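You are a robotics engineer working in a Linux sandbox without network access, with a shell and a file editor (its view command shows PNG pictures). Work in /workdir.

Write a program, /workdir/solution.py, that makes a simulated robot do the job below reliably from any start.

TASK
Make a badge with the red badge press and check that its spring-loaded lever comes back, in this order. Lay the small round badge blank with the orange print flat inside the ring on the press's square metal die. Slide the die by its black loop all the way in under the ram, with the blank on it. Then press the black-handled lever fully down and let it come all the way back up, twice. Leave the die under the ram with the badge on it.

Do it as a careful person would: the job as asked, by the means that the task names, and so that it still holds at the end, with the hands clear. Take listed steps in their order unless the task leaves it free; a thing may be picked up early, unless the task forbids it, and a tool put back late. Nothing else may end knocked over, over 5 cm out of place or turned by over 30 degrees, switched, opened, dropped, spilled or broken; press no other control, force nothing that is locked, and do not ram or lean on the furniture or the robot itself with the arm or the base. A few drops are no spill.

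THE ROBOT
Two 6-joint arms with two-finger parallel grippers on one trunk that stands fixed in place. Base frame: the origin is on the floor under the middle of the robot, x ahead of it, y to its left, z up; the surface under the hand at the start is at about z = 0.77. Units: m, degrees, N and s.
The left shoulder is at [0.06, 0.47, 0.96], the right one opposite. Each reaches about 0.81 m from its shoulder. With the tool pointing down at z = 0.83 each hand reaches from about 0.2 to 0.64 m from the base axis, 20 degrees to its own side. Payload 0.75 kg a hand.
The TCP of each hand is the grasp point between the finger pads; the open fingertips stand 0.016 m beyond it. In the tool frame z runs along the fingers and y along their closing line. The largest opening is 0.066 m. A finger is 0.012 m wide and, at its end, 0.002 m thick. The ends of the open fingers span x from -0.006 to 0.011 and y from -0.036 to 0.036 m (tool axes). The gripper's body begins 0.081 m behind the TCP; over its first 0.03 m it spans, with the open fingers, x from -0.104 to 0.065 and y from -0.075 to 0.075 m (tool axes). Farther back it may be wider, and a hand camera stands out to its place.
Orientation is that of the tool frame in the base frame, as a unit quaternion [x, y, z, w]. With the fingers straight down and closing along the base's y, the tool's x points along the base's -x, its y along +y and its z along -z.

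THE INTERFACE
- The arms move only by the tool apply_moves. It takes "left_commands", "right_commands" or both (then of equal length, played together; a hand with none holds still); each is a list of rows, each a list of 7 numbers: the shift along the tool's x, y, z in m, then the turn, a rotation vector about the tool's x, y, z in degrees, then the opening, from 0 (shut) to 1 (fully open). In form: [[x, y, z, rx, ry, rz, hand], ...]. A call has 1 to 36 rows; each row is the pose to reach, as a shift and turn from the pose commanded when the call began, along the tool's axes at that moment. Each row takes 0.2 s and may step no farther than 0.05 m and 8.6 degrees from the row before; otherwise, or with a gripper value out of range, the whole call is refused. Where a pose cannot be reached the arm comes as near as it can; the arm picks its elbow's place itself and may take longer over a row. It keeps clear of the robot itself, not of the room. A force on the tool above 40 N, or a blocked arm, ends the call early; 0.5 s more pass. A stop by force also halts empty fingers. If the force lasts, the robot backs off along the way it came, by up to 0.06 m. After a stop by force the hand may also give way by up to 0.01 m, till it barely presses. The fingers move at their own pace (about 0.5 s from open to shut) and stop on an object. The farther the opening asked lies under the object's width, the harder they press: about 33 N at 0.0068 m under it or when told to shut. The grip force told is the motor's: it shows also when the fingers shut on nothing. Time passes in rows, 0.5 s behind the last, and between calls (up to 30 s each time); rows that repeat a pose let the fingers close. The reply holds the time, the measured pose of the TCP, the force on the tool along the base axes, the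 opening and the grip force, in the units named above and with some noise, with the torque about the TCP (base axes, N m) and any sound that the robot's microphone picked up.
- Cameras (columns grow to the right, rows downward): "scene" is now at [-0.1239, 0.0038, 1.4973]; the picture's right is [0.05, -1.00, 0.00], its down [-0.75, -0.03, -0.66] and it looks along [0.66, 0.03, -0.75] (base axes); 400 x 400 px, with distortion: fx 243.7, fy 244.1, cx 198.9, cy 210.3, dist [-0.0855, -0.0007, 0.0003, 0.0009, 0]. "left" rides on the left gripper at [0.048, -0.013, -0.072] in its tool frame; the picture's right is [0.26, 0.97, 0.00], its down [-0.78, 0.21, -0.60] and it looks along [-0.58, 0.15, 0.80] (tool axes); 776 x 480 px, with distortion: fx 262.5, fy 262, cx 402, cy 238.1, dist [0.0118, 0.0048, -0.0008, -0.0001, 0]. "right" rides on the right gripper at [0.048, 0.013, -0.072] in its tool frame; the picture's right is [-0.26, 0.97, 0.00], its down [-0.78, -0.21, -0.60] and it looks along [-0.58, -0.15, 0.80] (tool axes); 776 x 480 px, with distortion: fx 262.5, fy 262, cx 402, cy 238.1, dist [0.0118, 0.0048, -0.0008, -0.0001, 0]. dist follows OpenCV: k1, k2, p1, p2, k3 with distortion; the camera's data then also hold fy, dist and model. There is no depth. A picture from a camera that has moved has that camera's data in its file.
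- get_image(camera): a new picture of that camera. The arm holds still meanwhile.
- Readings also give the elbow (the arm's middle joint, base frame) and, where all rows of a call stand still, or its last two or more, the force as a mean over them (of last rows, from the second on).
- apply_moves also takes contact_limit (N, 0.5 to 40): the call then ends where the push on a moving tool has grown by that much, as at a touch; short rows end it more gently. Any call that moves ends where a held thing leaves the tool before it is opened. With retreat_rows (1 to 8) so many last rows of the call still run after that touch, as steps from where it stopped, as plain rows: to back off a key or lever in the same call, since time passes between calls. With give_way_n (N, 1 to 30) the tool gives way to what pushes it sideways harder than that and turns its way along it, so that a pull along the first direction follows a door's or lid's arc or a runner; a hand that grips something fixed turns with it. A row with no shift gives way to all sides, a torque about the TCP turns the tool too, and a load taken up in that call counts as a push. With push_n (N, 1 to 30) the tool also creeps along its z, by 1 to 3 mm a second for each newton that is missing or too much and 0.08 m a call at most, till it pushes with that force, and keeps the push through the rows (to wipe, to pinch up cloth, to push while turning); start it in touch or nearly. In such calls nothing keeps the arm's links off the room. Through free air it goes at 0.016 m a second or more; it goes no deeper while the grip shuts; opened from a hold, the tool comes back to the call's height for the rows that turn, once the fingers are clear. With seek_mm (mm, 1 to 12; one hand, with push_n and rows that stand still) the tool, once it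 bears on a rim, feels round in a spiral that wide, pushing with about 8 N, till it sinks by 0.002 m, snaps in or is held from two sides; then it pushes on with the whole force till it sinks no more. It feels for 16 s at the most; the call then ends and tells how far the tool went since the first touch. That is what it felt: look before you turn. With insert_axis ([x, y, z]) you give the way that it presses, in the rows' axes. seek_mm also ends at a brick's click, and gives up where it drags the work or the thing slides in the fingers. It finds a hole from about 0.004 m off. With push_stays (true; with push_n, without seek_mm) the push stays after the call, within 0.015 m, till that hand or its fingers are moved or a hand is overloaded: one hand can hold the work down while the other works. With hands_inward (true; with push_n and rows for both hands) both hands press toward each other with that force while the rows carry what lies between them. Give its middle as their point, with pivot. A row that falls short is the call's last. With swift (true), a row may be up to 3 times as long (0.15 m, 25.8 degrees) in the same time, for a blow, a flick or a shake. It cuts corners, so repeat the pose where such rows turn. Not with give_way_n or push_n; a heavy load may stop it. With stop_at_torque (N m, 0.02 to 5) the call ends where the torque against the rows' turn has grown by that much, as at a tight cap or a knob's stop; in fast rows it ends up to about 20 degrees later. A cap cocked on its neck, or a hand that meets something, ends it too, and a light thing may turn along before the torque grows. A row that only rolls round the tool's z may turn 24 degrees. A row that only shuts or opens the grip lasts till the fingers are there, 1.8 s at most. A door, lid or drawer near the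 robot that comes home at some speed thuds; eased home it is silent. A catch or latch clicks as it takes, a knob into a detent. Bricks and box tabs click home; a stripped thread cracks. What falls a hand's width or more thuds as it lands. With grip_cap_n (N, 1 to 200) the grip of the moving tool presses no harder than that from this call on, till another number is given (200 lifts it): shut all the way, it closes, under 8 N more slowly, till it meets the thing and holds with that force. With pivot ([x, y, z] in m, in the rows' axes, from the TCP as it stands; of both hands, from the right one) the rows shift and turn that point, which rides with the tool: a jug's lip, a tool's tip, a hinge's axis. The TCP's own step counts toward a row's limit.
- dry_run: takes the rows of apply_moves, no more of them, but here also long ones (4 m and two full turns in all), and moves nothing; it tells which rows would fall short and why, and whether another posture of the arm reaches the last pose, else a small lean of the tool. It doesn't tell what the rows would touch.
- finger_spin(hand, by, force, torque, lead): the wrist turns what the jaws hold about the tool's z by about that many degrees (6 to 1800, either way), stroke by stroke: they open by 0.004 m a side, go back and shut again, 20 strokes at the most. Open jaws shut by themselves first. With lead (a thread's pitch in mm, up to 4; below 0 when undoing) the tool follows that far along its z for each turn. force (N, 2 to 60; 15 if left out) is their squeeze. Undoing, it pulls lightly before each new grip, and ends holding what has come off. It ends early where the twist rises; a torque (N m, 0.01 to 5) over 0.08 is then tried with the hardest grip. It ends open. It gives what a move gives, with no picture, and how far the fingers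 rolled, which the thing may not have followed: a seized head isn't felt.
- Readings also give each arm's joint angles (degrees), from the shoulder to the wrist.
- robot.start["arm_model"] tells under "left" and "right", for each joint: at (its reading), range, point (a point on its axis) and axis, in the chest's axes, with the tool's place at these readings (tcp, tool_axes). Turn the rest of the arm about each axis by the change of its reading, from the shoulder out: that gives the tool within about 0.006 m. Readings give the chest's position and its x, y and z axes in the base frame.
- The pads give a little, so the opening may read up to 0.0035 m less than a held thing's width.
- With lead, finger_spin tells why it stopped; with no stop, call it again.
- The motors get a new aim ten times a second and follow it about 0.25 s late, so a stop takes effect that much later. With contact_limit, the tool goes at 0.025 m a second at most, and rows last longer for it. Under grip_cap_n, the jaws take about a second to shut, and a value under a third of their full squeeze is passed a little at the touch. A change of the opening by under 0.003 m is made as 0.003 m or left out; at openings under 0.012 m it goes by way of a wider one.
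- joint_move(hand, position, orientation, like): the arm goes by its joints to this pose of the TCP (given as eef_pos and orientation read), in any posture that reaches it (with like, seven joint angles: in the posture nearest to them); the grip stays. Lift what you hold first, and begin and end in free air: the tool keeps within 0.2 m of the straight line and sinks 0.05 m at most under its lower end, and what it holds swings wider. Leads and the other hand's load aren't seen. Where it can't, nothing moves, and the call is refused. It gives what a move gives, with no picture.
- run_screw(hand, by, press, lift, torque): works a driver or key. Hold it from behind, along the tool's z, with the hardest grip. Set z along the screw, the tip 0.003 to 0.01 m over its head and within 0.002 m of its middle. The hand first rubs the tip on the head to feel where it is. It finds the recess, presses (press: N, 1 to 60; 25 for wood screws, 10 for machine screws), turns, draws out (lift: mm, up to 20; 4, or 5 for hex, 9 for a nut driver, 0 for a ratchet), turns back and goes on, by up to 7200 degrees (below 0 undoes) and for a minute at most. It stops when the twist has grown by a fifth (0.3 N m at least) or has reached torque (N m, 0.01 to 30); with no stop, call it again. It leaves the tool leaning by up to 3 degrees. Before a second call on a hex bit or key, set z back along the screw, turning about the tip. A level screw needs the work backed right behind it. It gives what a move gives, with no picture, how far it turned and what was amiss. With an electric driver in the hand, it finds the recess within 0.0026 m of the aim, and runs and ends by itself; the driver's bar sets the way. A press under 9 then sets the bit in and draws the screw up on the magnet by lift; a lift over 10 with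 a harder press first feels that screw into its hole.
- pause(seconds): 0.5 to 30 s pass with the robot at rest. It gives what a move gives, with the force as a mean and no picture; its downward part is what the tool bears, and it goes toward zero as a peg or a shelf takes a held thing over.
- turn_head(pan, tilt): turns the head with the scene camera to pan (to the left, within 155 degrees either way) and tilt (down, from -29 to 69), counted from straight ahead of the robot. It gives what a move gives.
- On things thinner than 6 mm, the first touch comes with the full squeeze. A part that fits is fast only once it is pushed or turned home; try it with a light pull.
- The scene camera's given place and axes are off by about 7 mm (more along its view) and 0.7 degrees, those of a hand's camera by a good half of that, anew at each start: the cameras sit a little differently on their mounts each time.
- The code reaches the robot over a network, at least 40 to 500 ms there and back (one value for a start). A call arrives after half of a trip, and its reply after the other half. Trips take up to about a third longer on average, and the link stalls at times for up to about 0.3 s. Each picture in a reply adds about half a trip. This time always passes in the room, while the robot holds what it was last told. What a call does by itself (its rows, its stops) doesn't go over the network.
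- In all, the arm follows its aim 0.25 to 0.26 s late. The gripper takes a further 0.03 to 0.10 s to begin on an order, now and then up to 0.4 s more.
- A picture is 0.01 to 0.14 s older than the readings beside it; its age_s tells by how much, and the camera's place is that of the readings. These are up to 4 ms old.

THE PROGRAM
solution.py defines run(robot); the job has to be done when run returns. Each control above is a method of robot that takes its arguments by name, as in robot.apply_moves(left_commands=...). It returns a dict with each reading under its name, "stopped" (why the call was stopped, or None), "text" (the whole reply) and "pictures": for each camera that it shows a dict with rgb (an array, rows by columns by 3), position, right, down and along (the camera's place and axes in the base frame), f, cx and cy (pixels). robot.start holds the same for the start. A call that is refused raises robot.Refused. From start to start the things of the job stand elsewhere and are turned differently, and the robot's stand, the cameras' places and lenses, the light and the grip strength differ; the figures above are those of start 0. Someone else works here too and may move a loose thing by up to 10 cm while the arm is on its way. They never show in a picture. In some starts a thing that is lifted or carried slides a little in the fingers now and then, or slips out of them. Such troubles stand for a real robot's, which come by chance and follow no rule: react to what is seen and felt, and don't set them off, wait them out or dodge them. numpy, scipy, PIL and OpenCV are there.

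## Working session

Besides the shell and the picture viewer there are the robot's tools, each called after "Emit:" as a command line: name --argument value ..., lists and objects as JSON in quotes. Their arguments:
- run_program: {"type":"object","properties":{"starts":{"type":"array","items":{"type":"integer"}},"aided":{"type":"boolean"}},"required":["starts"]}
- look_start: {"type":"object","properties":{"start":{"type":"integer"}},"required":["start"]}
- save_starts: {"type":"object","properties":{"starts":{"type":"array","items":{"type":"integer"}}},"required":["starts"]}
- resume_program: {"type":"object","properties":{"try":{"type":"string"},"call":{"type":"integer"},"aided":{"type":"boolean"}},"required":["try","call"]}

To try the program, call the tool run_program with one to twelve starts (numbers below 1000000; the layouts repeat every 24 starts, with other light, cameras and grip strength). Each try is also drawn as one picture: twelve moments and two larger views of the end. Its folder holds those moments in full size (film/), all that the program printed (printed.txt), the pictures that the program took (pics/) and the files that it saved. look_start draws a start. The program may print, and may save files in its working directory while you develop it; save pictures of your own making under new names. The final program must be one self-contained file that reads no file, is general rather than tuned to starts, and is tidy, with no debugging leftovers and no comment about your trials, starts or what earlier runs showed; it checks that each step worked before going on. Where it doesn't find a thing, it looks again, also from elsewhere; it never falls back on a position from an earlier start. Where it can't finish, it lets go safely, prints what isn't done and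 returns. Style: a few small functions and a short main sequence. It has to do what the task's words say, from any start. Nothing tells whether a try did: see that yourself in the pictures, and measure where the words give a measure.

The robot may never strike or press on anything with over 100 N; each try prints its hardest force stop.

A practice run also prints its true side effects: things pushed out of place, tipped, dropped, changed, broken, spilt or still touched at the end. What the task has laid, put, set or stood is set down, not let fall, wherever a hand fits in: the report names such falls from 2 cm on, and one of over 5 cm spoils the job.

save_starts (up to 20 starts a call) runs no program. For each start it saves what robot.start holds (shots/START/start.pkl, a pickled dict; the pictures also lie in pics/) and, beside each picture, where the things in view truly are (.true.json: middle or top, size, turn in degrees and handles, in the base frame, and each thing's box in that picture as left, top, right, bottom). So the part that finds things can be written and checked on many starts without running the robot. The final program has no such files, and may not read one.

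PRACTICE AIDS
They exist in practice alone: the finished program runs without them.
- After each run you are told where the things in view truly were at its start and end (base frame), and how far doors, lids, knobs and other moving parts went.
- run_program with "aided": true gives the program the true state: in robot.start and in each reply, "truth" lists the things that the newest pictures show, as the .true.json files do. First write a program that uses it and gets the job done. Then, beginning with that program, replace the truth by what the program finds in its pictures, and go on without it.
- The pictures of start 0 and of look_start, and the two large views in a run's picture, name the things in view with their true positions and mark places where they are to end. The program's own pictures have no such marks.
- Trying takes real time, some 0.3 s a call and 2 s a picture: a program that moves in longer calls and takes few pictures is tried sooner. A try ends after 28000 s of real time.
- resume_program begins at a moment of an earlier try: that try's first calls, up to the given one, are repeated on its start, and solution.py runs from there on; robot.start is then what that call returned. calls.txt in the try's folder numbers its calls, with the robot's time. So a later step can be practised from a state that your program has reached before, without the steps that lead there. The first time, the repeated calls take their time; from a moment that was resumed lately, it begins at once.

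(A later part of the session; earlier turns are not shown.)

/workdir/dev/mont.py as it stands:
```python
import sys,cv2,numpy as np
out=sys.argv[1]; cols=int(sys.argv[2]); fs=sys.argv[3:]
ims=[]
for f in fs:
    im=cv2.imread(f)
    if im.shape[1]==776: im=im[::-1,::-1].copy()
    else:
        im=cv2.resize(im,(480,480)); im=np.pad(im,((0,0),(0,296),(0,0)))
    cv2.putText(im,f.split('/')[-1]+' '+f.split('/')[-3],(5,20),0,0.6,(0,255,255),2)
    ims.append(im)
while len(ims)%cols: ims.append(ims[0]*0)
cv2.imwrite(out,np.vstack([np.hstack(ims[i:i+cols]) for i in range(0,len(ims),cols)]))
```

Emit:
run_program --starts '[8,7]' --aided true

```text
start 8: the program crashed; ended at 37 s after 41 calls; force stops 0; side effects: badge press die is still touched; badge press die was not taken as far as it goes; picture: runs/005_start8/film.png
truly, at the start (base frame, m): badge blank middle [0.501, 0.136, 0.774], turned -107.0 degrees; badge die top [0.47, 0.0, 0.806], turned -90.0 degrees; badge die middle [0.464, 0.0, 0.798], slid to 0.0 (shut 0.0, open 0.095); badge press lever middle [0.559, 0.0, 0.955], turned to -0.0 degrees (shut 0.0, open 60.0)
truly, at the end (base frame, m): badge blank middle [0.501, 0.136, 0.774], turned -107.0 degrees; badge die top [0.474, 0.0, 0.806], turned -90.0 degrees; badge die middle [0.468, 0.0, 0.798], slid to 0.0037 (shut 0.0, open 0.095); badge press lever middle [0.559, 0.0, 0.955], turned to -0.0 degrees (shut 0.0, open 60.0); badge press middle [0.525, 0.0, 0.832], turned -90.0 degrees
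truly, parts that move: badge die slides from 0 (shut) to 95 (open) mm: 0 at the start, 0 to 4.7 on the way, 3.7 at the end; badge press lever turns from 0 (shut) to 60 (open) degrees: -0 at the start, -0 to -0 on the way, -0 at the end
1 -0.4  2.3] shift [ 7.8 -3.3 -2.4] turn [ 0.7 -1.1 -1.7]
   settle [-0.3  1.8 -4.4] [0.7 0.3 0.1]
   settle [-0.1  0.5 -3.9] [ 0.3  0.3 -0.2]
   settle [ 0.8  0.6 -4.1] [0.1 0.  0.1]
   settle [-2.   2.1 -5.9] [ 0.5  0.6 -0. ]
   settle [ 0.8  0.4 -0.9] [0.1 0.1 0.4]
sight 99 tips [ 0.84  0.81 60.57] jump [0.  0.4 0.4] shift [ 7.9 -2.9 -1.9] turn [ 0.4 -1.2 -1.7]
   settle [ 0.4  0.5 -1.9] [-0.2  0.2  0.3]
   settle [-1.8 -0.7 -2.8] [ 0.2  0.2 -0.1]
   settle [-0.4  0.2 -0.3] [ 0.2  0.1 -0.3]
sight 89 tips [-0.43  0.23 47.9 ] jump [-0.   0.   0.2] shift [ 7.9 -2.9 -1.7] turn [ 0.7 -1.1 -1.7]
sight 92 tips [-0.3   0.02 48.11] jump [ 0.1 -0.2  0.2] shift [ 8.  -3.1 -1.5] turn [ 0.8 -1.1 -1.6]
0.006 [3.8, -5.0, 5.5]
sight 86 tips [ 0.12 -0.01 40.26] jump [-0.2 -0.  -1.1] shift [ 7.8 -3.1 -2.6] turn [ 0.9 -1.2 -1.6]
0.003 [-2.6, 2.8, 5.7]
sight 89 tips [-0.29  0.18 40.18] jump [-0.2 -0.1  0.7] shift [ 7.5 -3.2 -1.9] turn [ 1.1 -1.4 -1.7]
0 [-3.8, 4.0, 9.2]
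sight 82 tips [ 0.21 -0.03 40.15] jump [-0.5  0.  -0.3] shift [ 7.  -3.2 -2.1] turn [ 0.7 -1.4 -1.6]
-0.003 [-16.2, 16.1, 6.8]
sight 82 tips [ 6.02 -1.74 40.3 ] jump [ 1.5 -0.1  0.4] shift [ 8.5 -3.3 -1.7] turn [ 0.7 -1.2 -1.6]
-0.006 [11.7, -8.1, 11.1]
sight 84 tips [ 6.25 -1.88 40.06] jump [-0.8  0.  -0.4] shift [ 7.7 -3.2 -2.1] turn [ 0.6 -1.1 -1.4]
-0.009 [5.1, -4.5, 11.6]
sight 78 tips [ 5.37 -2.02 40.  ] jump [-0.  -0.   0.1] shift [ 7.7 -3.3 -2.1] turn [ 0.7 -1.2 -1.6]
Traceback (most recent call last):
  File "solution.py", line 411, in run
    main(robot)
    ~~~~^^^^^^^
  File "solution.py", line 400, in main
    arm.move(pose(ring + 0.05 * Z, Rr)); arm.sight(press)
    ~~~~~~~~^^^^^^^^^^^^^^^^^^^^^^^^^^^
  File "solution.py", line 308, in move
    if not self.send(aims[start:start + 36]):
           ~~~~~~~~~^^^^^^^^^^^^^^^^^^^^^^^^
  File "solution.py", line 287, in send
    self.note(self.robot.apply_moves(**{self.side + "_commands": rows}, **options))
              ~~~~~~~~~~~~~~~~~~~~~~^^^^^^^^^^^^^^^^^^^^^^^^^^^^^^^^^^^^^^^^^^^^^^
Refused: row 1 steps farther than a row can; nothing moved

start 7: the program crashed; ended at 60 s after 59 calls; force stops 0; side effects: badge press die is still touched; badge press die was not taken as far as it goes; picture: runs/005_start7/film.png
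truly, at the start (base frame, m): badge blank middle [0.615, 0.105, 0.774], turned 77.0 degrees; badge die top [0.52, -0.05, 0.806], turned -90.0 degrees; badge die middle [0.514, -0.05, 0.798], slid to 0.0 (shut 0.0, open 0.095); badge press lever middle [0.609, -0.05, 0.955], turned to -0.0 degrees (shut 0.0, open 60.0)
truly, at the end (base frame, m): badge blank middle [0.615, 0.105, 0.774], turned 77.0 degrees; badge die top [0.533, -0.05, 0.806], turned -90.0 degrees; badge die middle [0.527, -0.05, 0.798], slid to 0.0132 (shut 0.0, open 0.095); badge press lever middle [0.609, -0.05, 0.955], turned to -0.0 degrees (shut 0.0, open 60.0); badge press middle [0.575, -0.05, 0.832], turned -90.0 degrees
truly, parts that move: badge die slides from 0 (shut) to 95 (open) mm: 0 at the start, 0 to 13.2 on the way, 13.2 at the end; badge press lever turns from 0 (shut) to 60 (open) degrees: -0 at the start, -0 to -0 on the way, -0 at the end
 -0.   0.1]
   settle [-0.5 -0.8  3.6] [-0.1 -0.2 -0.2]
   settle [ 1.3 -0.8  3.4] [-0.5 -0.4  0.1]
   settle [ 2.9 -0.6  3.5] [-0.3 -0.2  0.1]
sight 76 tips [ 4.44 -0.19 51.5 ] jump [ 1.5  0.3 -0. ] shift [18.9  1.7 13.9] turn [-2.1  1.3  0.1]
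   settle [ 1.2 -0.3  3.5] [-0.1 -0.2 -0. ]
   settle [ 0.7 -0.5  3.5] [-0.1 -0.2  0.1]
   settle [ 1.4 -0.5  3.4] [-0.2 -0.4  0.1]
   settle [ 1.5 -0.4  3.4] [-0.3 -0.3 -0.1]
   settle [ 1.5 -0.4  3.3] [-0.3 -0.4 -0.2]
   settle [ 1.6 -0.5  3.3] [-0.4 -0.5 -0.1]
   settle [ 1.4 -0.4  3.5] [-0.1 -0.3 -0.2]
   settle [ 2.1 -0.7  3.3] [-0.3 -0.6 -0. ]
sight 78 tips [ 1.93 -0.48 51.31] jump [-0.2  0.2 -0. ] shift [18.7  1.9 13.8] turn [-2.1  1.3  0.1]
0.006 [10.2, -7.4, 19.1]
sight 75 tips [ 3.07 -0.52 51.31] jump [ 0.1 -0.   0.3] shift [18.8  1.9 14.2] turn [-2.1  1.3  0.2]
0.003 [-15.7, 19.1, 17.0]
sight 74 tips [ 3.48 -0.51 51.34] jump [0. 0. 0.] shift [18.8  1.9 14.2] turn [-2.1  1.3  0.1]
0 [-14.2, 19.2, 18.9]
sight 75 tips [ 5.36 -0.53 51.3 ] jump [ 0.2  0.2 -0.4] shift [19.   2.1 13.8] turn [-2.1  1.2  0.1]
-0.003 [6.4, -1.0, 21.7]
sight 79 tips [ 6.7  -0.53 51.38] jump [-0.2  0.2  0.3] shift [18.7  2.2 14.1] turn [-2.1  1.4  0.2]
-0.006 [10.2, -5.3, 23.0]
sight 75 tips [ 9.25 -0.52 51.35] jump [-0.   0.2 -0.1] shift [18.7  2.4 14. ] turn [-2.1  1.2  0.1]
-0.009 [-14.6, 21.9, 23.0]
sight 78 tips [10.73 -0.58 51.33] jump [-0.   0.2 -0.2] shift [18.7  2.6 13.8] turn [-2.   1.2  0.1]
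Traceback (most recent call last):
  File "solution.py", line 411, in run
    main(robot)
    ~~~~^^^^^^^
  File "solution.py", line 400, in main
    arm.move(pose(ring + 0.05 * Z, Rr)); arm.sight(press)
    ~~~~~~~~^^^^^^^^^^^^^^^^^^^^^^^^^^^
  File "solution.py", line 308, in move
    if not self.send(aims[start:start + 36]):
           ~~~~~~~~~^^^^^^^^^^^^^^^^^^^^^^^^
  File "solution.py", line 287, in send
    self.note(self.robot.apply_moves(**{self.side + "_commands": rows}, **options))
              ~~~~~~~~~~~~~~~~~~~~~~^^^^^^^^^^^^^^^^^^^^^^^^^^^^^^^^^^^^^^^^^^^^^^
Refused: row 1 steps farther than a row can; nothing moved
```

```bash
cd /workdir; for s in 8 7; do grep -v '^ *File\|^ *~\|^    ' runs/005_start$s/printed.txt | head -75; done; python3 dev/mont.py m.png 2 $(ls runs/005_start8/pics/*_left.png | sed -n '2p;5p;6p;7p;9p;14p')  $(ls runs/005_start7/pics/*_left.png | sed -n '2p;7p;9p;14p')
```

```text
[ 37.37  10.53  98.19  21.02  42.49 141.85]
calib [5, 5, 7] [ 4.22  9.29 13.  ]
sight 132 tips [-51.15 128.37 194.49] jump [10.3 -1.1 -4.9] shift [10.3 -1.1 -4.9] turn [ 0.6 -0.9 -1.3]
sight 133 tips [-22.28  59.67 119.24] jump [-1.3 -1.8  0.3] shift [ 9.  -2.9 -4.6] turn [ 0.5 -1.1 -1.6]
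[ 32.99  27.31  92.37  20.69  29.93 148.25]
   settle [ 0.8 -1.2  4.1] [-0.2 -0.3  0.2]
   settle [ 0.1 -0.7  1. ] [-0.4 -0.2  0.1]
   settle [1.3 0.5 0.5] [-0.1 -0.5  0.1]
[[-0.24 -2.2  -0.64 -0.08 -0.28 -0.01]
 [ 0.14 -0.19  0.02  0.06  0.25 -0.01]]
sight 113 tips [-4.59  2.24 84.55] jump [-1.1 -0.4  2.3] shift [ 7.8 -3.3 -2.4] turn [ 0.7 -1.1 -1.7]
   settle [-0.3  1.8 -4.4] [0.7 0.3 0.1]
   settle [-0.1  0.5 -3.9] [ 0.3  0.3 -0.2]
   settle [ 0.8  0.6 -4.1] [0.1 0.  0.1]
   settle [-2.   2.1 -5.9] [ 0.5  0.6 -0. ]
   settle [ 0.8  0.4 -0.9] [0.1 0.1 0.4]
sight 99 tips [ 0.84  0.81 60.57] jump [0.  0.4 0.4] shift [ 7.9 -2.9 -1.9] turn [ 0.4 -1.2 -1.7]
   settle [ 0.4  0.5 -1.9] [-0.2  0.2  0.3]
   settle [-1.8 -0.7 -2.8] [ 0.2  0.2 -0.1]
   settle [-0.4  0.2 -0.3] [ 0.2  0.1 -0.3]
sight 89 tips [-0.43  0.23 47.9 ] jump [-0.   0.   0.2] shift [ 7.9 -2.9 -1.7] turn [ 0.7 -1.1 -1.7]
sight 92 tips [-0.3   0.02 48.11] jump [ 0.1 -0.2  0.2] shift [ 8.  -3.1 -1.5] turn [ 0.8 -1.1 -1.6]
0.006 [3.8, -5.0, 5.5]
sight 86 tips [ 0.12 -0.01 40.26] jump [-0.2 -0.  -1.1] shift [ 7.8 -3.1 -2.6] turn [ 0.9 -1.2 -1.6]
0.003 [-2.6, 2.8, 5.7]
sight 89 tips [-0.29  0.18 40.18] jump [-0.2 -0.1  0.7] shift [ 7.5 -3.2 -1.9] turn [ 1.1 -1.4 -1.7]
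0 [-3.8, 4.0, 9.2]
sight 82 tips [ 0.21 -0.03 40.15] jump [-0.5  0.  -0.3] shift [ 7.  -3.2 -2.1] turn [ 0.7 -1.4 -1.6]
-0.003 [-16.2, 16.1, 6.8]
sight 82 tips [ 6.02 -1.74 40.3 ] jump [ 1.5 -0.1  0.4] shift [ 8.5 -3.3 -1.7] turn [ 0.7 -1.2 -1.6]
-0.006 [11.7, -8.1, 11.1]
sight 84 tips [ 6.25 -1.88 40.06] jump [-0.8  0.  -0.4] shift [ 7.7 -3.2 -2.1] turn [ 0.6 -1.1 -1.4]
-0.009 [5.1, -4.5, 11.6]
sight 78 tips [ 5.37 -2.02 40.  ] jump [-0.  -0.   0.1] shift [ 7.7 -3.3 -2.1] turn [ 0.7 -1.2 -1.6]
Traceback (most recent call last):
Refused: row 1 steps farther than a row can; nothing moved
[ 38.69  23.64  82.74  18.24  46.45 145.7 ]
calib [2, 4, 3] [-1.86 -3.56 -3.79]
sight 107 tips [-43.13 130.76 184.68] jump [18.5  0.9 11.3] shift [18.5  0.9 11.3] turn [-2.7  0.8  0.2]
sight 118 tips [-21.93  62.04 119.63] jump [0.6 0.3 0.7] shift [19.1  1.2 12. ] turn [-2.4  0.9  0.4]
[ 31.61  45.96  61.4   10.63  41.36 156.31]
   settle [-2.5  1.1 -5.3] [0.6 0.7 0.1]
   settle [-0.3  0.6 -4.6] [ 0.3  0.1 -0.1]
   settle [-2.2  0.5 -5. ] [ 0.1  0.7 -0.3]
   settle [-0.5  2.  -4.3] [0.4 0.4 0.1]
   settle [ 0.   0.9 -3.4] [ 0.3  0.1 -0.2]
   settle [ 1.4 -0.3 -0.6] [-0.3 -0.5  0.3]
   settle [ 1.3 -1.2  2.3] [-0.4 -0.3 -0.1]
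   settle [ 0.5 -0.5  2.2] [ 0.2 -0.1 -0.2]
   settle [-1.  -0.7 -0.7] [ 0.1  0.  -0.3]
[[-0.2  -3.04 -1.04  0.06 -0.44 -0.25]
 [ 0.13 -0.29  0.09  0.19 -0.05 -0.03]]
sight 107 tips [ 0.06  0.73 87.78] jump [-1.4  0.3  0.8] shift [17.7  1.5 12.7] turn [-2.3  1.5 -0.2]
   settle [-1.5  0.3 -3.2] [ 0.   0.3 -0. ]
   settle [ 0.2 -1.  -1.3] [0.1 0.  0.2]
   settle [ 1.9  0.  -1.1] [-0.  -0.2  0.1]
   settle [ 0.6 -1.  -0.7] [ 0.  -0.2 -0.2]
sight 93 tips [ 0.29 -1.07 61.47] jump [-0.3 -0.1  1.2] shift [17.4  1.4 13.9] turn [-2.1  1.2  0. ]
   settle [ 2.3 -1.1  3.8] [-0.5 -0.4  0.1]
   settle [ 2.2 -1.   3.7] [-0.6 -0.4 -0.1]
   settle [ 2.2 -1.   3.7] [-0.6 -0.4 -0.1]
   settle [ 1.4 -1.1  3.5] [-0.5 -0.5 -0. ]
   settle [ 0.6 -1.1  3.4] [ 0.2 -0.   0.1]
   settle [-0.5 -0.8  3.6] [-0.1 -0.2 -0.2]
   settle [ 1.3 -0.8  3.4] [-0.5 -0.4  0.1]
   settle [ 2.9 -0.6  3.5] [-0.3 -0.2  0.1]
sight 76 tips [ 4.44 -0.19 51.5 ] jump [ 1.5  0.3 -0. ] shift [18.9  1.7 13.9] turn [-2.1  1.3  0.1]
   settle [ 1.2 -0.3  3.5] [-0.1 -0.2 -0. ]
   settle [ 0.7 -0.5  3.5] [-0.1 -0.2  0.1]
   settle [ 1.4 -0.5  3.4] [-0.2 -0.4  0.1]
   settle [ 1.5 -0.4  3.4] [-0.3 -0.3 -0.1]
   settle [ 1.5 -0.4  3.3] [-0.3 -0.4 -0.2]
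   settle [ 1.6 -0.5  3.3] [-0.4 -0.5 -0.1]
   settle [ 1.4 -0.4  3.5] [-0.1 -0.3 -0.2]
   settle [ 2.1 -0.7  3.3] [-0.3 -0.6 -0. ]
sight 78 tips [ 1.93 -0.48 51.31] jump [-0.2  0.2 -0. ] shift [18.7  1.9 13.8] turn [-2.1  1.3  0.1]
0.006 [10.2, -7.4, 19.1]
sight 75 tips [ 3.07 -0.52 51.31] jump [ 0.1 -0.   0.3] shift [18.8  1.9 14.2] turn [-2.1  1.3  0.2]
0.003 [-15.7, 19.1, 17.0]
sight 74 tips [ 3.48 -0.51 51.34] jump [0. 0. 0.] shift [18.8  1.9 14.2] turn [-2.1  1.3  0.1]
0 [-14.2, 19.2, 18.9]
sight 75 tips [ 5.36 -0.53 51.3 ] jump [ 0.2  0.2 -0.4] shift [19.   2.1 13.8] turn [-2.1  1.2  0.1]
-0.003 [6.4, -1.0, 21.7]
sight 79 tips [ 6.7  -0.53 51.38] jump [-0.2  0.2  0.3] shift [18.7  2.2 14.1] turn [-2.1  1.4  0.2]
-0.006 [10.2, -5.3, 23.0]
sight 75 tips [ 9.25 -0.52 51.35] jump [-0.   0.2 -0.1] shift [18.7  2.4 14. ] turn [-2.1  1.2  0.1]
-0.009 [-14.6, 21.9, 23.0]
sight 78 tips [10.73 -0.58 51.33] jump [-0.   0.2 -0.2] shift [18.7  2.6 13.8] turn [-2.   1.2  0.1]
Traceback (most recent call last):
Refused: row 1 steps farther than a row can; nothing moved
```

View /workdir/m.png

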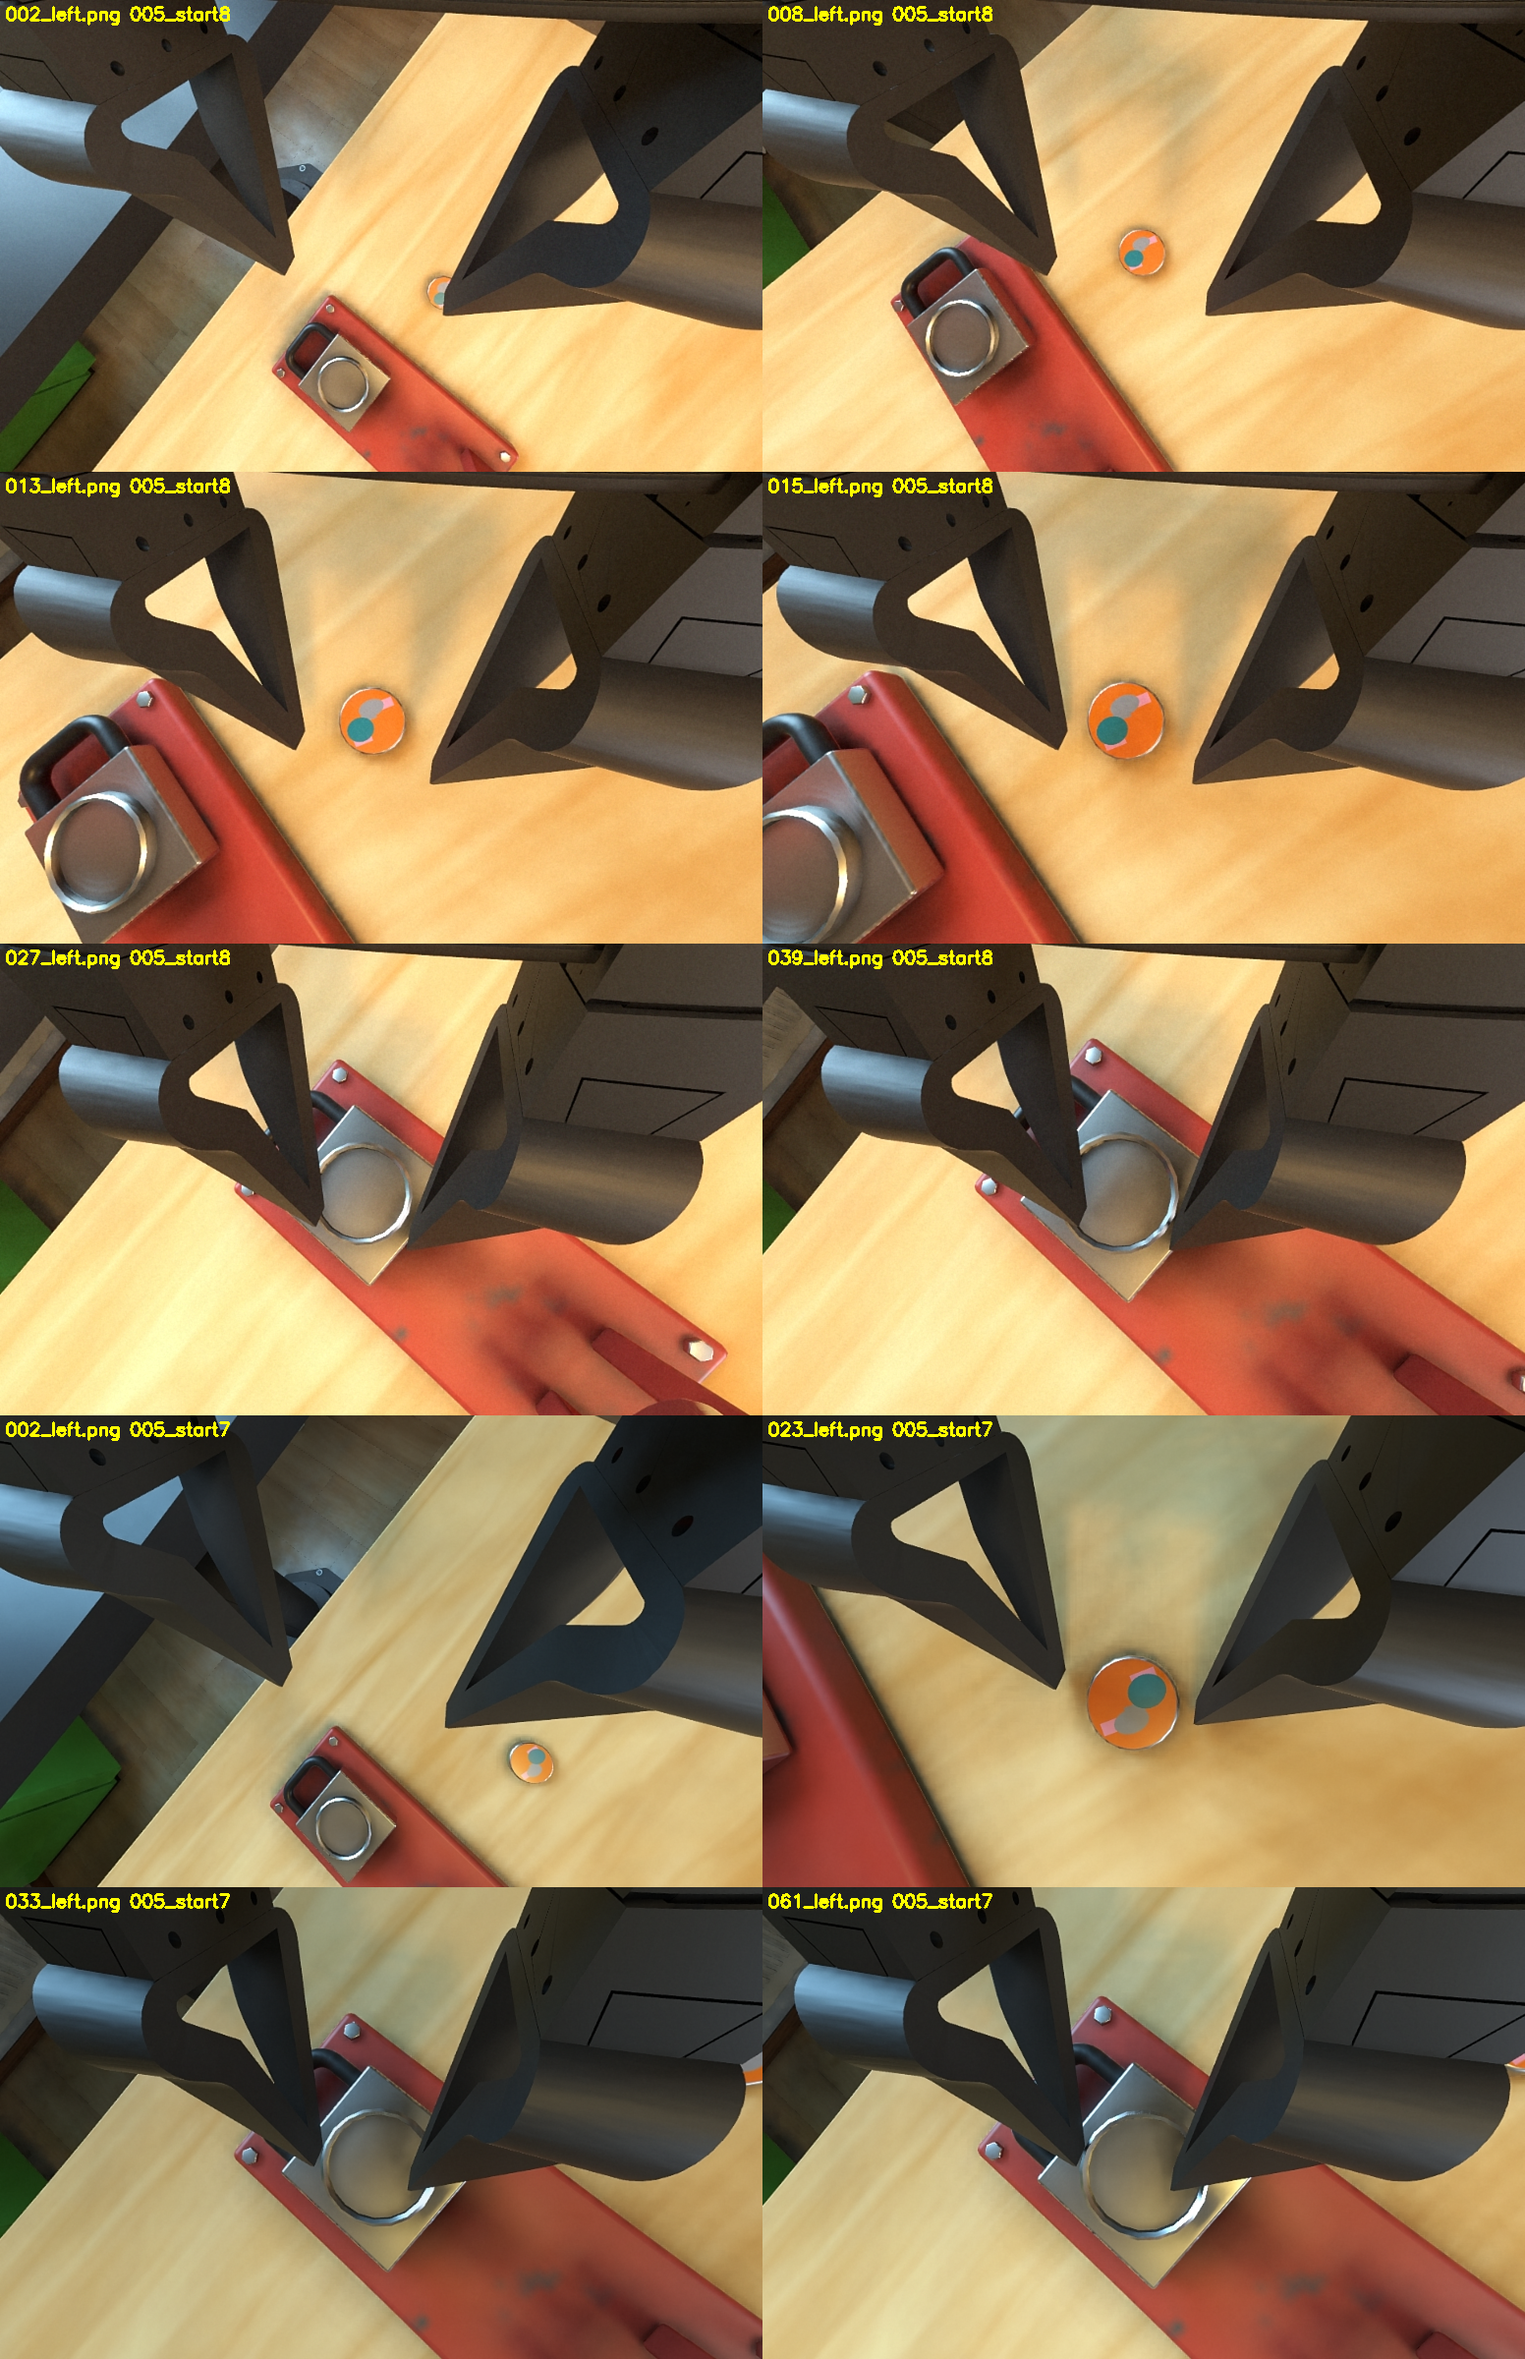

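```bash
cd /workdir; ls; ls dev runs; cat dev/core.py
```

```text
c1.png
c2.png
c3.png
c4.png
dev
m.png
m0.png
m1.png
pics
runs
shots
solution.py
start0
summ.py
dev:
C.pkl
an1.py
arm.py
ba.py
baT.pkl
core.py
crop.py
dbg.py
exp.py
fing.py
lib0.py
mont.py
pressfit.py
rect.py
t1.py
v1.py
v2.py

runs:
003_start0
004_start0
005_start7
005_start8
import itertools

import cv2
import numpy as np
from scipy.ndimage import map_coordinates
from scipy.spatial.transform import Rotation

TABLE = 0.77
X, Y, Z = np.eye(3)

# The press, in its own frame: origin on the table under the middle of the drawn-out die, x along the slide.
BASE = ((-0.0683, -0.0532, 0.0063), (0.1766, 0.0532, 0.020))
POSTS = [((0.1341, y, 0.045), (0.1726, y + 0.0128, 0.100)) for y in (-0.0273, 0.0145)]
BOLTS = [(x, y, 0.0232) for x in (-0.057, 0.164) for y in (-0.0446, 0.0446)]
DIE_HALF, DIE_TOP, DIE_TRAVEL = 0.0344, 0.036, 0.095
PIVOT = np.array([0.155, 0.0, 0.110])
BLANK_RADIUS, BLANK_HEIGHT = 0.019, 0.007
GAP = 0.066
TIP = np.array([0.003, 0.0, 0.016])


class Trouble(Exception):
    """A step that could not be done."""


def unit(v):
    return v / np.linalg.norm(v, axis=-1, keepdims=True)


def pose(position=(0, 0, 0), turn=(0, 0, 0)):
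    """4x4 pose from a position and a rotation matrix or vector."""
    result = np.eye(4)
    result[:3, :3] = turn if np.ndim(turn) == 2 else Rotation.from_rotvec(turn).as_matrix()
    result[:3, 3] = position
    return result


def apply(frame, points):
    return np.asarray(points) @ frame[:3, :3].T + frame[:3, 3]


def turn_of(frame):
    return Rotation.from_matrix(frame[:3, :3]).as_rotvec()


inv = np.linalg.inv


def leaning(heading, lean, roll=180):
    """Hand axes with the fingers leaning from straight down toward a heading; at roll 180 the camera is on top."""
    return Rotation.from_euler("ZYZ", [heading, 180 - lean, roll], degrees=True).as_matrix()


# Outlines: rows of (point, direction along the edge, direction toward which the picture's value falls).

def line(start, end, outward, count):
    start, end = np.array(start, float), np.array(end, float)
    return [(start + (end - start) * s, unit(end - start), outward) for s in np.linspace(0.08, 0.92, count)]


def circle(centre, radius, count, sign=1):
    spokes = [np.array([np.cos(a), np.sin(a), 0]) for a in np.arange(count) * 2 * np.pi / count]
    return [(centre + radius * s, np.cross(Z, s), sign * s) for s in spokes]


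def box_outline(box, eye, counts):
    """The edges of a box that bound it as seen from the eye, with so many points on those along x, y and z."""
    rows = []
    for axis, *sides in itertools.product(range(3), (0, 1), (0, 1)):
        start, end, outward = np.array(box[0]), np.array(box[1]), np.zeros(3)
        for other, side in zip(np.delete(range(3), axis), sides):
            start[other] = end[other] = box[side][other]
            outward[other] = 2 * side - 1
        if np.sum(outward * (eye - start) > 0) == 1:
            rows += line(start, end, outward, counts[axis])
    return rows


def die_outline(slid):
    middle = np.array([slid, 0, DIE_TOP])
    return [row for side in (X, Y, -X, -Y) for row in line(
        middle + DIE_HALF * (side - np.cross(Z, side)), middle + DIE_HALF * (side + np.cross(Z, side)), -side, 14)]


def press_outline(eye, slid=None):
    rows = box_outline(BASE, eye, (36, 14, 0))
    rows += [row for post in POSTS for row in box_outline(post, eye, (0, 0, 8))]
    rows += [row for bolt in BOLTS for row in circle(bolt, 0.0045, 8, -1)]
    return rows if slid is None else rows + die_outline(slid)


def finger_outline(gap):
    """The edges of both fingertips, in the tool's frame."""
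    rows = []
    for side in (1, -1):
        near, far = (np.array([x, side * gap / 2, TIP[2]]) for x in (0.0078, -0.0018))
        back = near + side * 0.0026 * Y
        rows += line(back, back + 0.025 * np.array([0.213, side * 0.401, -1]), -X, 12)
        rows += line(near, far, -Z, 8)
        rows += line(far, far + 0.04 * np.array([-0.351, side * 0.094, -1]), X, 14)
    return rows


def sample(image, pixels):
    return map_coordinates(image, [pixels[..., 1], pixels[..., 0]], order=1, cval=np.nan)


class View:
    """An undistorted picture with colours relative to the tabletop's, and its camera's place as read."""

    def __init__(self, picture):
        self.focal = np.array([picture["f"], picture.get("fy", picture["f"])])
        self.centre = np.array([picture["cx"], picture["cy"]])
        self.place = pose(picture["position"], Rotation.from_matrix(
            np.column_stack([picture[axis] for axis in ("right", "down", "along")])).as_rotvec())
        lens = np.array([[self.focal[0], 0, self.centre[0]], [0, self.focal[1], self.centre[1]], [0, 0, 1]])
        rgb = cv2.undistort(np.ascontiguousarray(picture["rgb"]), lens, np.array(picture.get("dist", [0.0] * 5), float))
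        rgb = cv2.GaussianBlur(rgb.astype(np.float32), (0, 0), 0.7)
        warm = rgb[..., 1] - rgb[..., 2] / 2
        self.rgb = rgb / np.median(rgb[warm >= np.percentile(warm, 85)], axis=0)
        red = self.rgb[..., 0] - self.rgb[..., 1]
        dark = (self.rgb[..., 0] < 0.36) & (red < 0.06)
        self.red = np.where(cv2.dilate(dark.astype(np.uint8), np.ones((3, 3))), np.nan, red)

    def pixels(self, points):
        """Pixels of points given in the camera's frame."""
        return points[..., :2] / np.maximum(points[..., 2:], 1e-3) * self.focal + self.centre

    def project(self, frame, outline):
        """An outline's points in the camera's frame, their pixels and their normals in the picture."""
        points, along, outward = (np.array(column, float) for column in zip(*outline))
        pixels = self.pixels(apply(frame, points))
        along = unit(self.pixels(apply(frame, points + 1e-4 * along)) - pixels)
        normals = along[:, ::-1] * (1, -1)
        outward = self.pixels(apply(frame, points + 1e-4 * outward)) - pixels
        return apply(frame, points), pixels, normals * np.sign(np.sum(normals * outward, 1, keepdims=True))

    def plan(self, image, frame, half, step):
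        """The image as it lies on the xy plane of a frame (given in the camera's), and the points of its cells."""
        axis = np.arange(-half, half + step / 2, step)
        points = np.stack(np.meshgrid(axis, axis, [0.0], indexing="ij"), -1)[:, :, 0]
        pixels = self.pixels(apply(frame, points)).astype(np.float32)
        return cv2.remap(image, pixels, None, cv2.INTER_LINEAR, borderValue=(np.nan,) * 4), points


def contrast(image, pixels, normals, width=3):
    """How clearly, from -1 to 1, the image falls across each point of an outline."""
    return np.nan_to_num(np.clip((sample(image, pixels - width * normals) - sample(image, pixels + width * normals)) / 0.2, -1, 1))


def nearest_edges(image, pixels, normals, reach):
    """The steepest fall of the image along each normal, and how much to trust it."""
    steps = np.arange(-reach - 1, reach + 1.1, 0.5)
    profile = sample(image, pixels[:, None] + steps[:, None] * normals[:, None])
    fall, steps = np.nan_to_num(profile[:, :-2] - profile[:, 2:]), steps[1:-1]
    peak = fall.max(1)
    share = np.clip(fall - peak[:, None] / 2, 0, None) * (np.abs(steps - steps[fall.argmax(1), None]) < 2.5)
    return pixels + (share @ steps / (share.sum(1) + 1e-9))[:, None] * normals, np.clip((peak - 0.02) / 0.04, 0, 1)


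def fit(view, image, outline, guess, spread, search, about=np.eye(4)):
    """Lays an outline on the image's edges. Gives its frame in the camera's and how many of its points found an edge.

    spread: how far the guess may be off (3 shifts, 3 turns, in the frame `about`); search: the same in pixels."""
    def moved(x):
        return about @ pose(x[:3], x[3:]) @ inv(about) @ guess

    def solve(x, targets, normals, weights, points):
        local = apply(inv(moved(x)), points)
        here = view.pixels(points)
        slopes = np.column_stack([np.sum((view.pixels(apply(moved(x + d), local)) - here) * normals, 1) / 1e-5
                                  for d in 1e-5 * np.eye(6)])
        prior = np.diag(np.array(spread) ** -2.0)
        misses = np.sum((targets - here) * normals, 1)
        return x + np.linalg.solve(slopes.T * weights @ slopes + prior, slopes.T * weights @ misses - prior @ x)

    points, pixels, normals = view.project(guess, outline)
    shifts = np.array(list(itertools.product(range(-search, search + 1, 2), repeat=2)))
    shift = shifts[contrast(image, pixels + shifts[:, None], normals).sum(1).argmax()]
    seen = np.isfinite(sample(image, pixels + shift))
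    x = solve(np.zeros(6), pixels + shift, normals, 0.05 * seen, points)
    for reach in (8, 8, 6, 5, 4, 3, 2, 2, 2):
        points, pixels, normals = view.project(moved(x), outline)
        targets, trust = nearest_edges(image, pixels, normals, min(reach, search))
        misses = np.linalg.norm(targets - pixels, axis=1)
        x = solve(x, targets, normals, trust / (1 + (3 * misses / reach) ** 2) / reach, points)
    return moved(x), float(np.sum(trust * (misses < 1)))


def spot_press(view):
    """The press's frame in the base frame, from a camera whose place is well known, or None."""
    step, best = 0.004, (0, None)
    cells = np.stack(np.meshgrid(*[np.arange(-40, 41) * step] * 2, indexing="ij"), -1)
    area = pose((0.6, 0, TABLE + BASE[1][2]))
    red, points = view.plan(view.red, inv(view.place) @ area, 0.6, step)
    red = np.clip(np.nan_to_num(red), 0, 0.25)
    middle = np.mean(BASE, 0) * X
    for yaw in np.radians(np.arange(-60, 61, 5)):
        x, y = np.moveaxis(cells @ pose(turn=yaw * Z)[:2, :2] + middle[:2], -1, 0)
        shape = (BASE[0][0] < x) & (x < BASE[1][0]) & (abs(y) < BASE[1][1]) & ((abs(x - 0.01) > DIE_HALF) | (abs(y) > DIE_HALF))
        _, score, _, (column, row) = cv2.minMaxLoc(cv2.matchTemplate(red, shape.astype(np.float32), cv2.TM_CCOEFF_NORMED))
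        if score > best[0]:
            best = score, pose(apply(area, points[row + 40, column + 40]) - BASE[1][2] * Z, yaw * Z) @ pose(-middle)
    if best[0] < 0.5:
        return None
    guess = inv(view.place) @ best[1]
    found, _ = fit(view, view.red, press_outline(inv(guess)[:3, 3], 0), guess, (0.01, 0.01, 1e-5, 1e-5, 1e-5, 0.1), 2, guess)
    return view.place @ found
```

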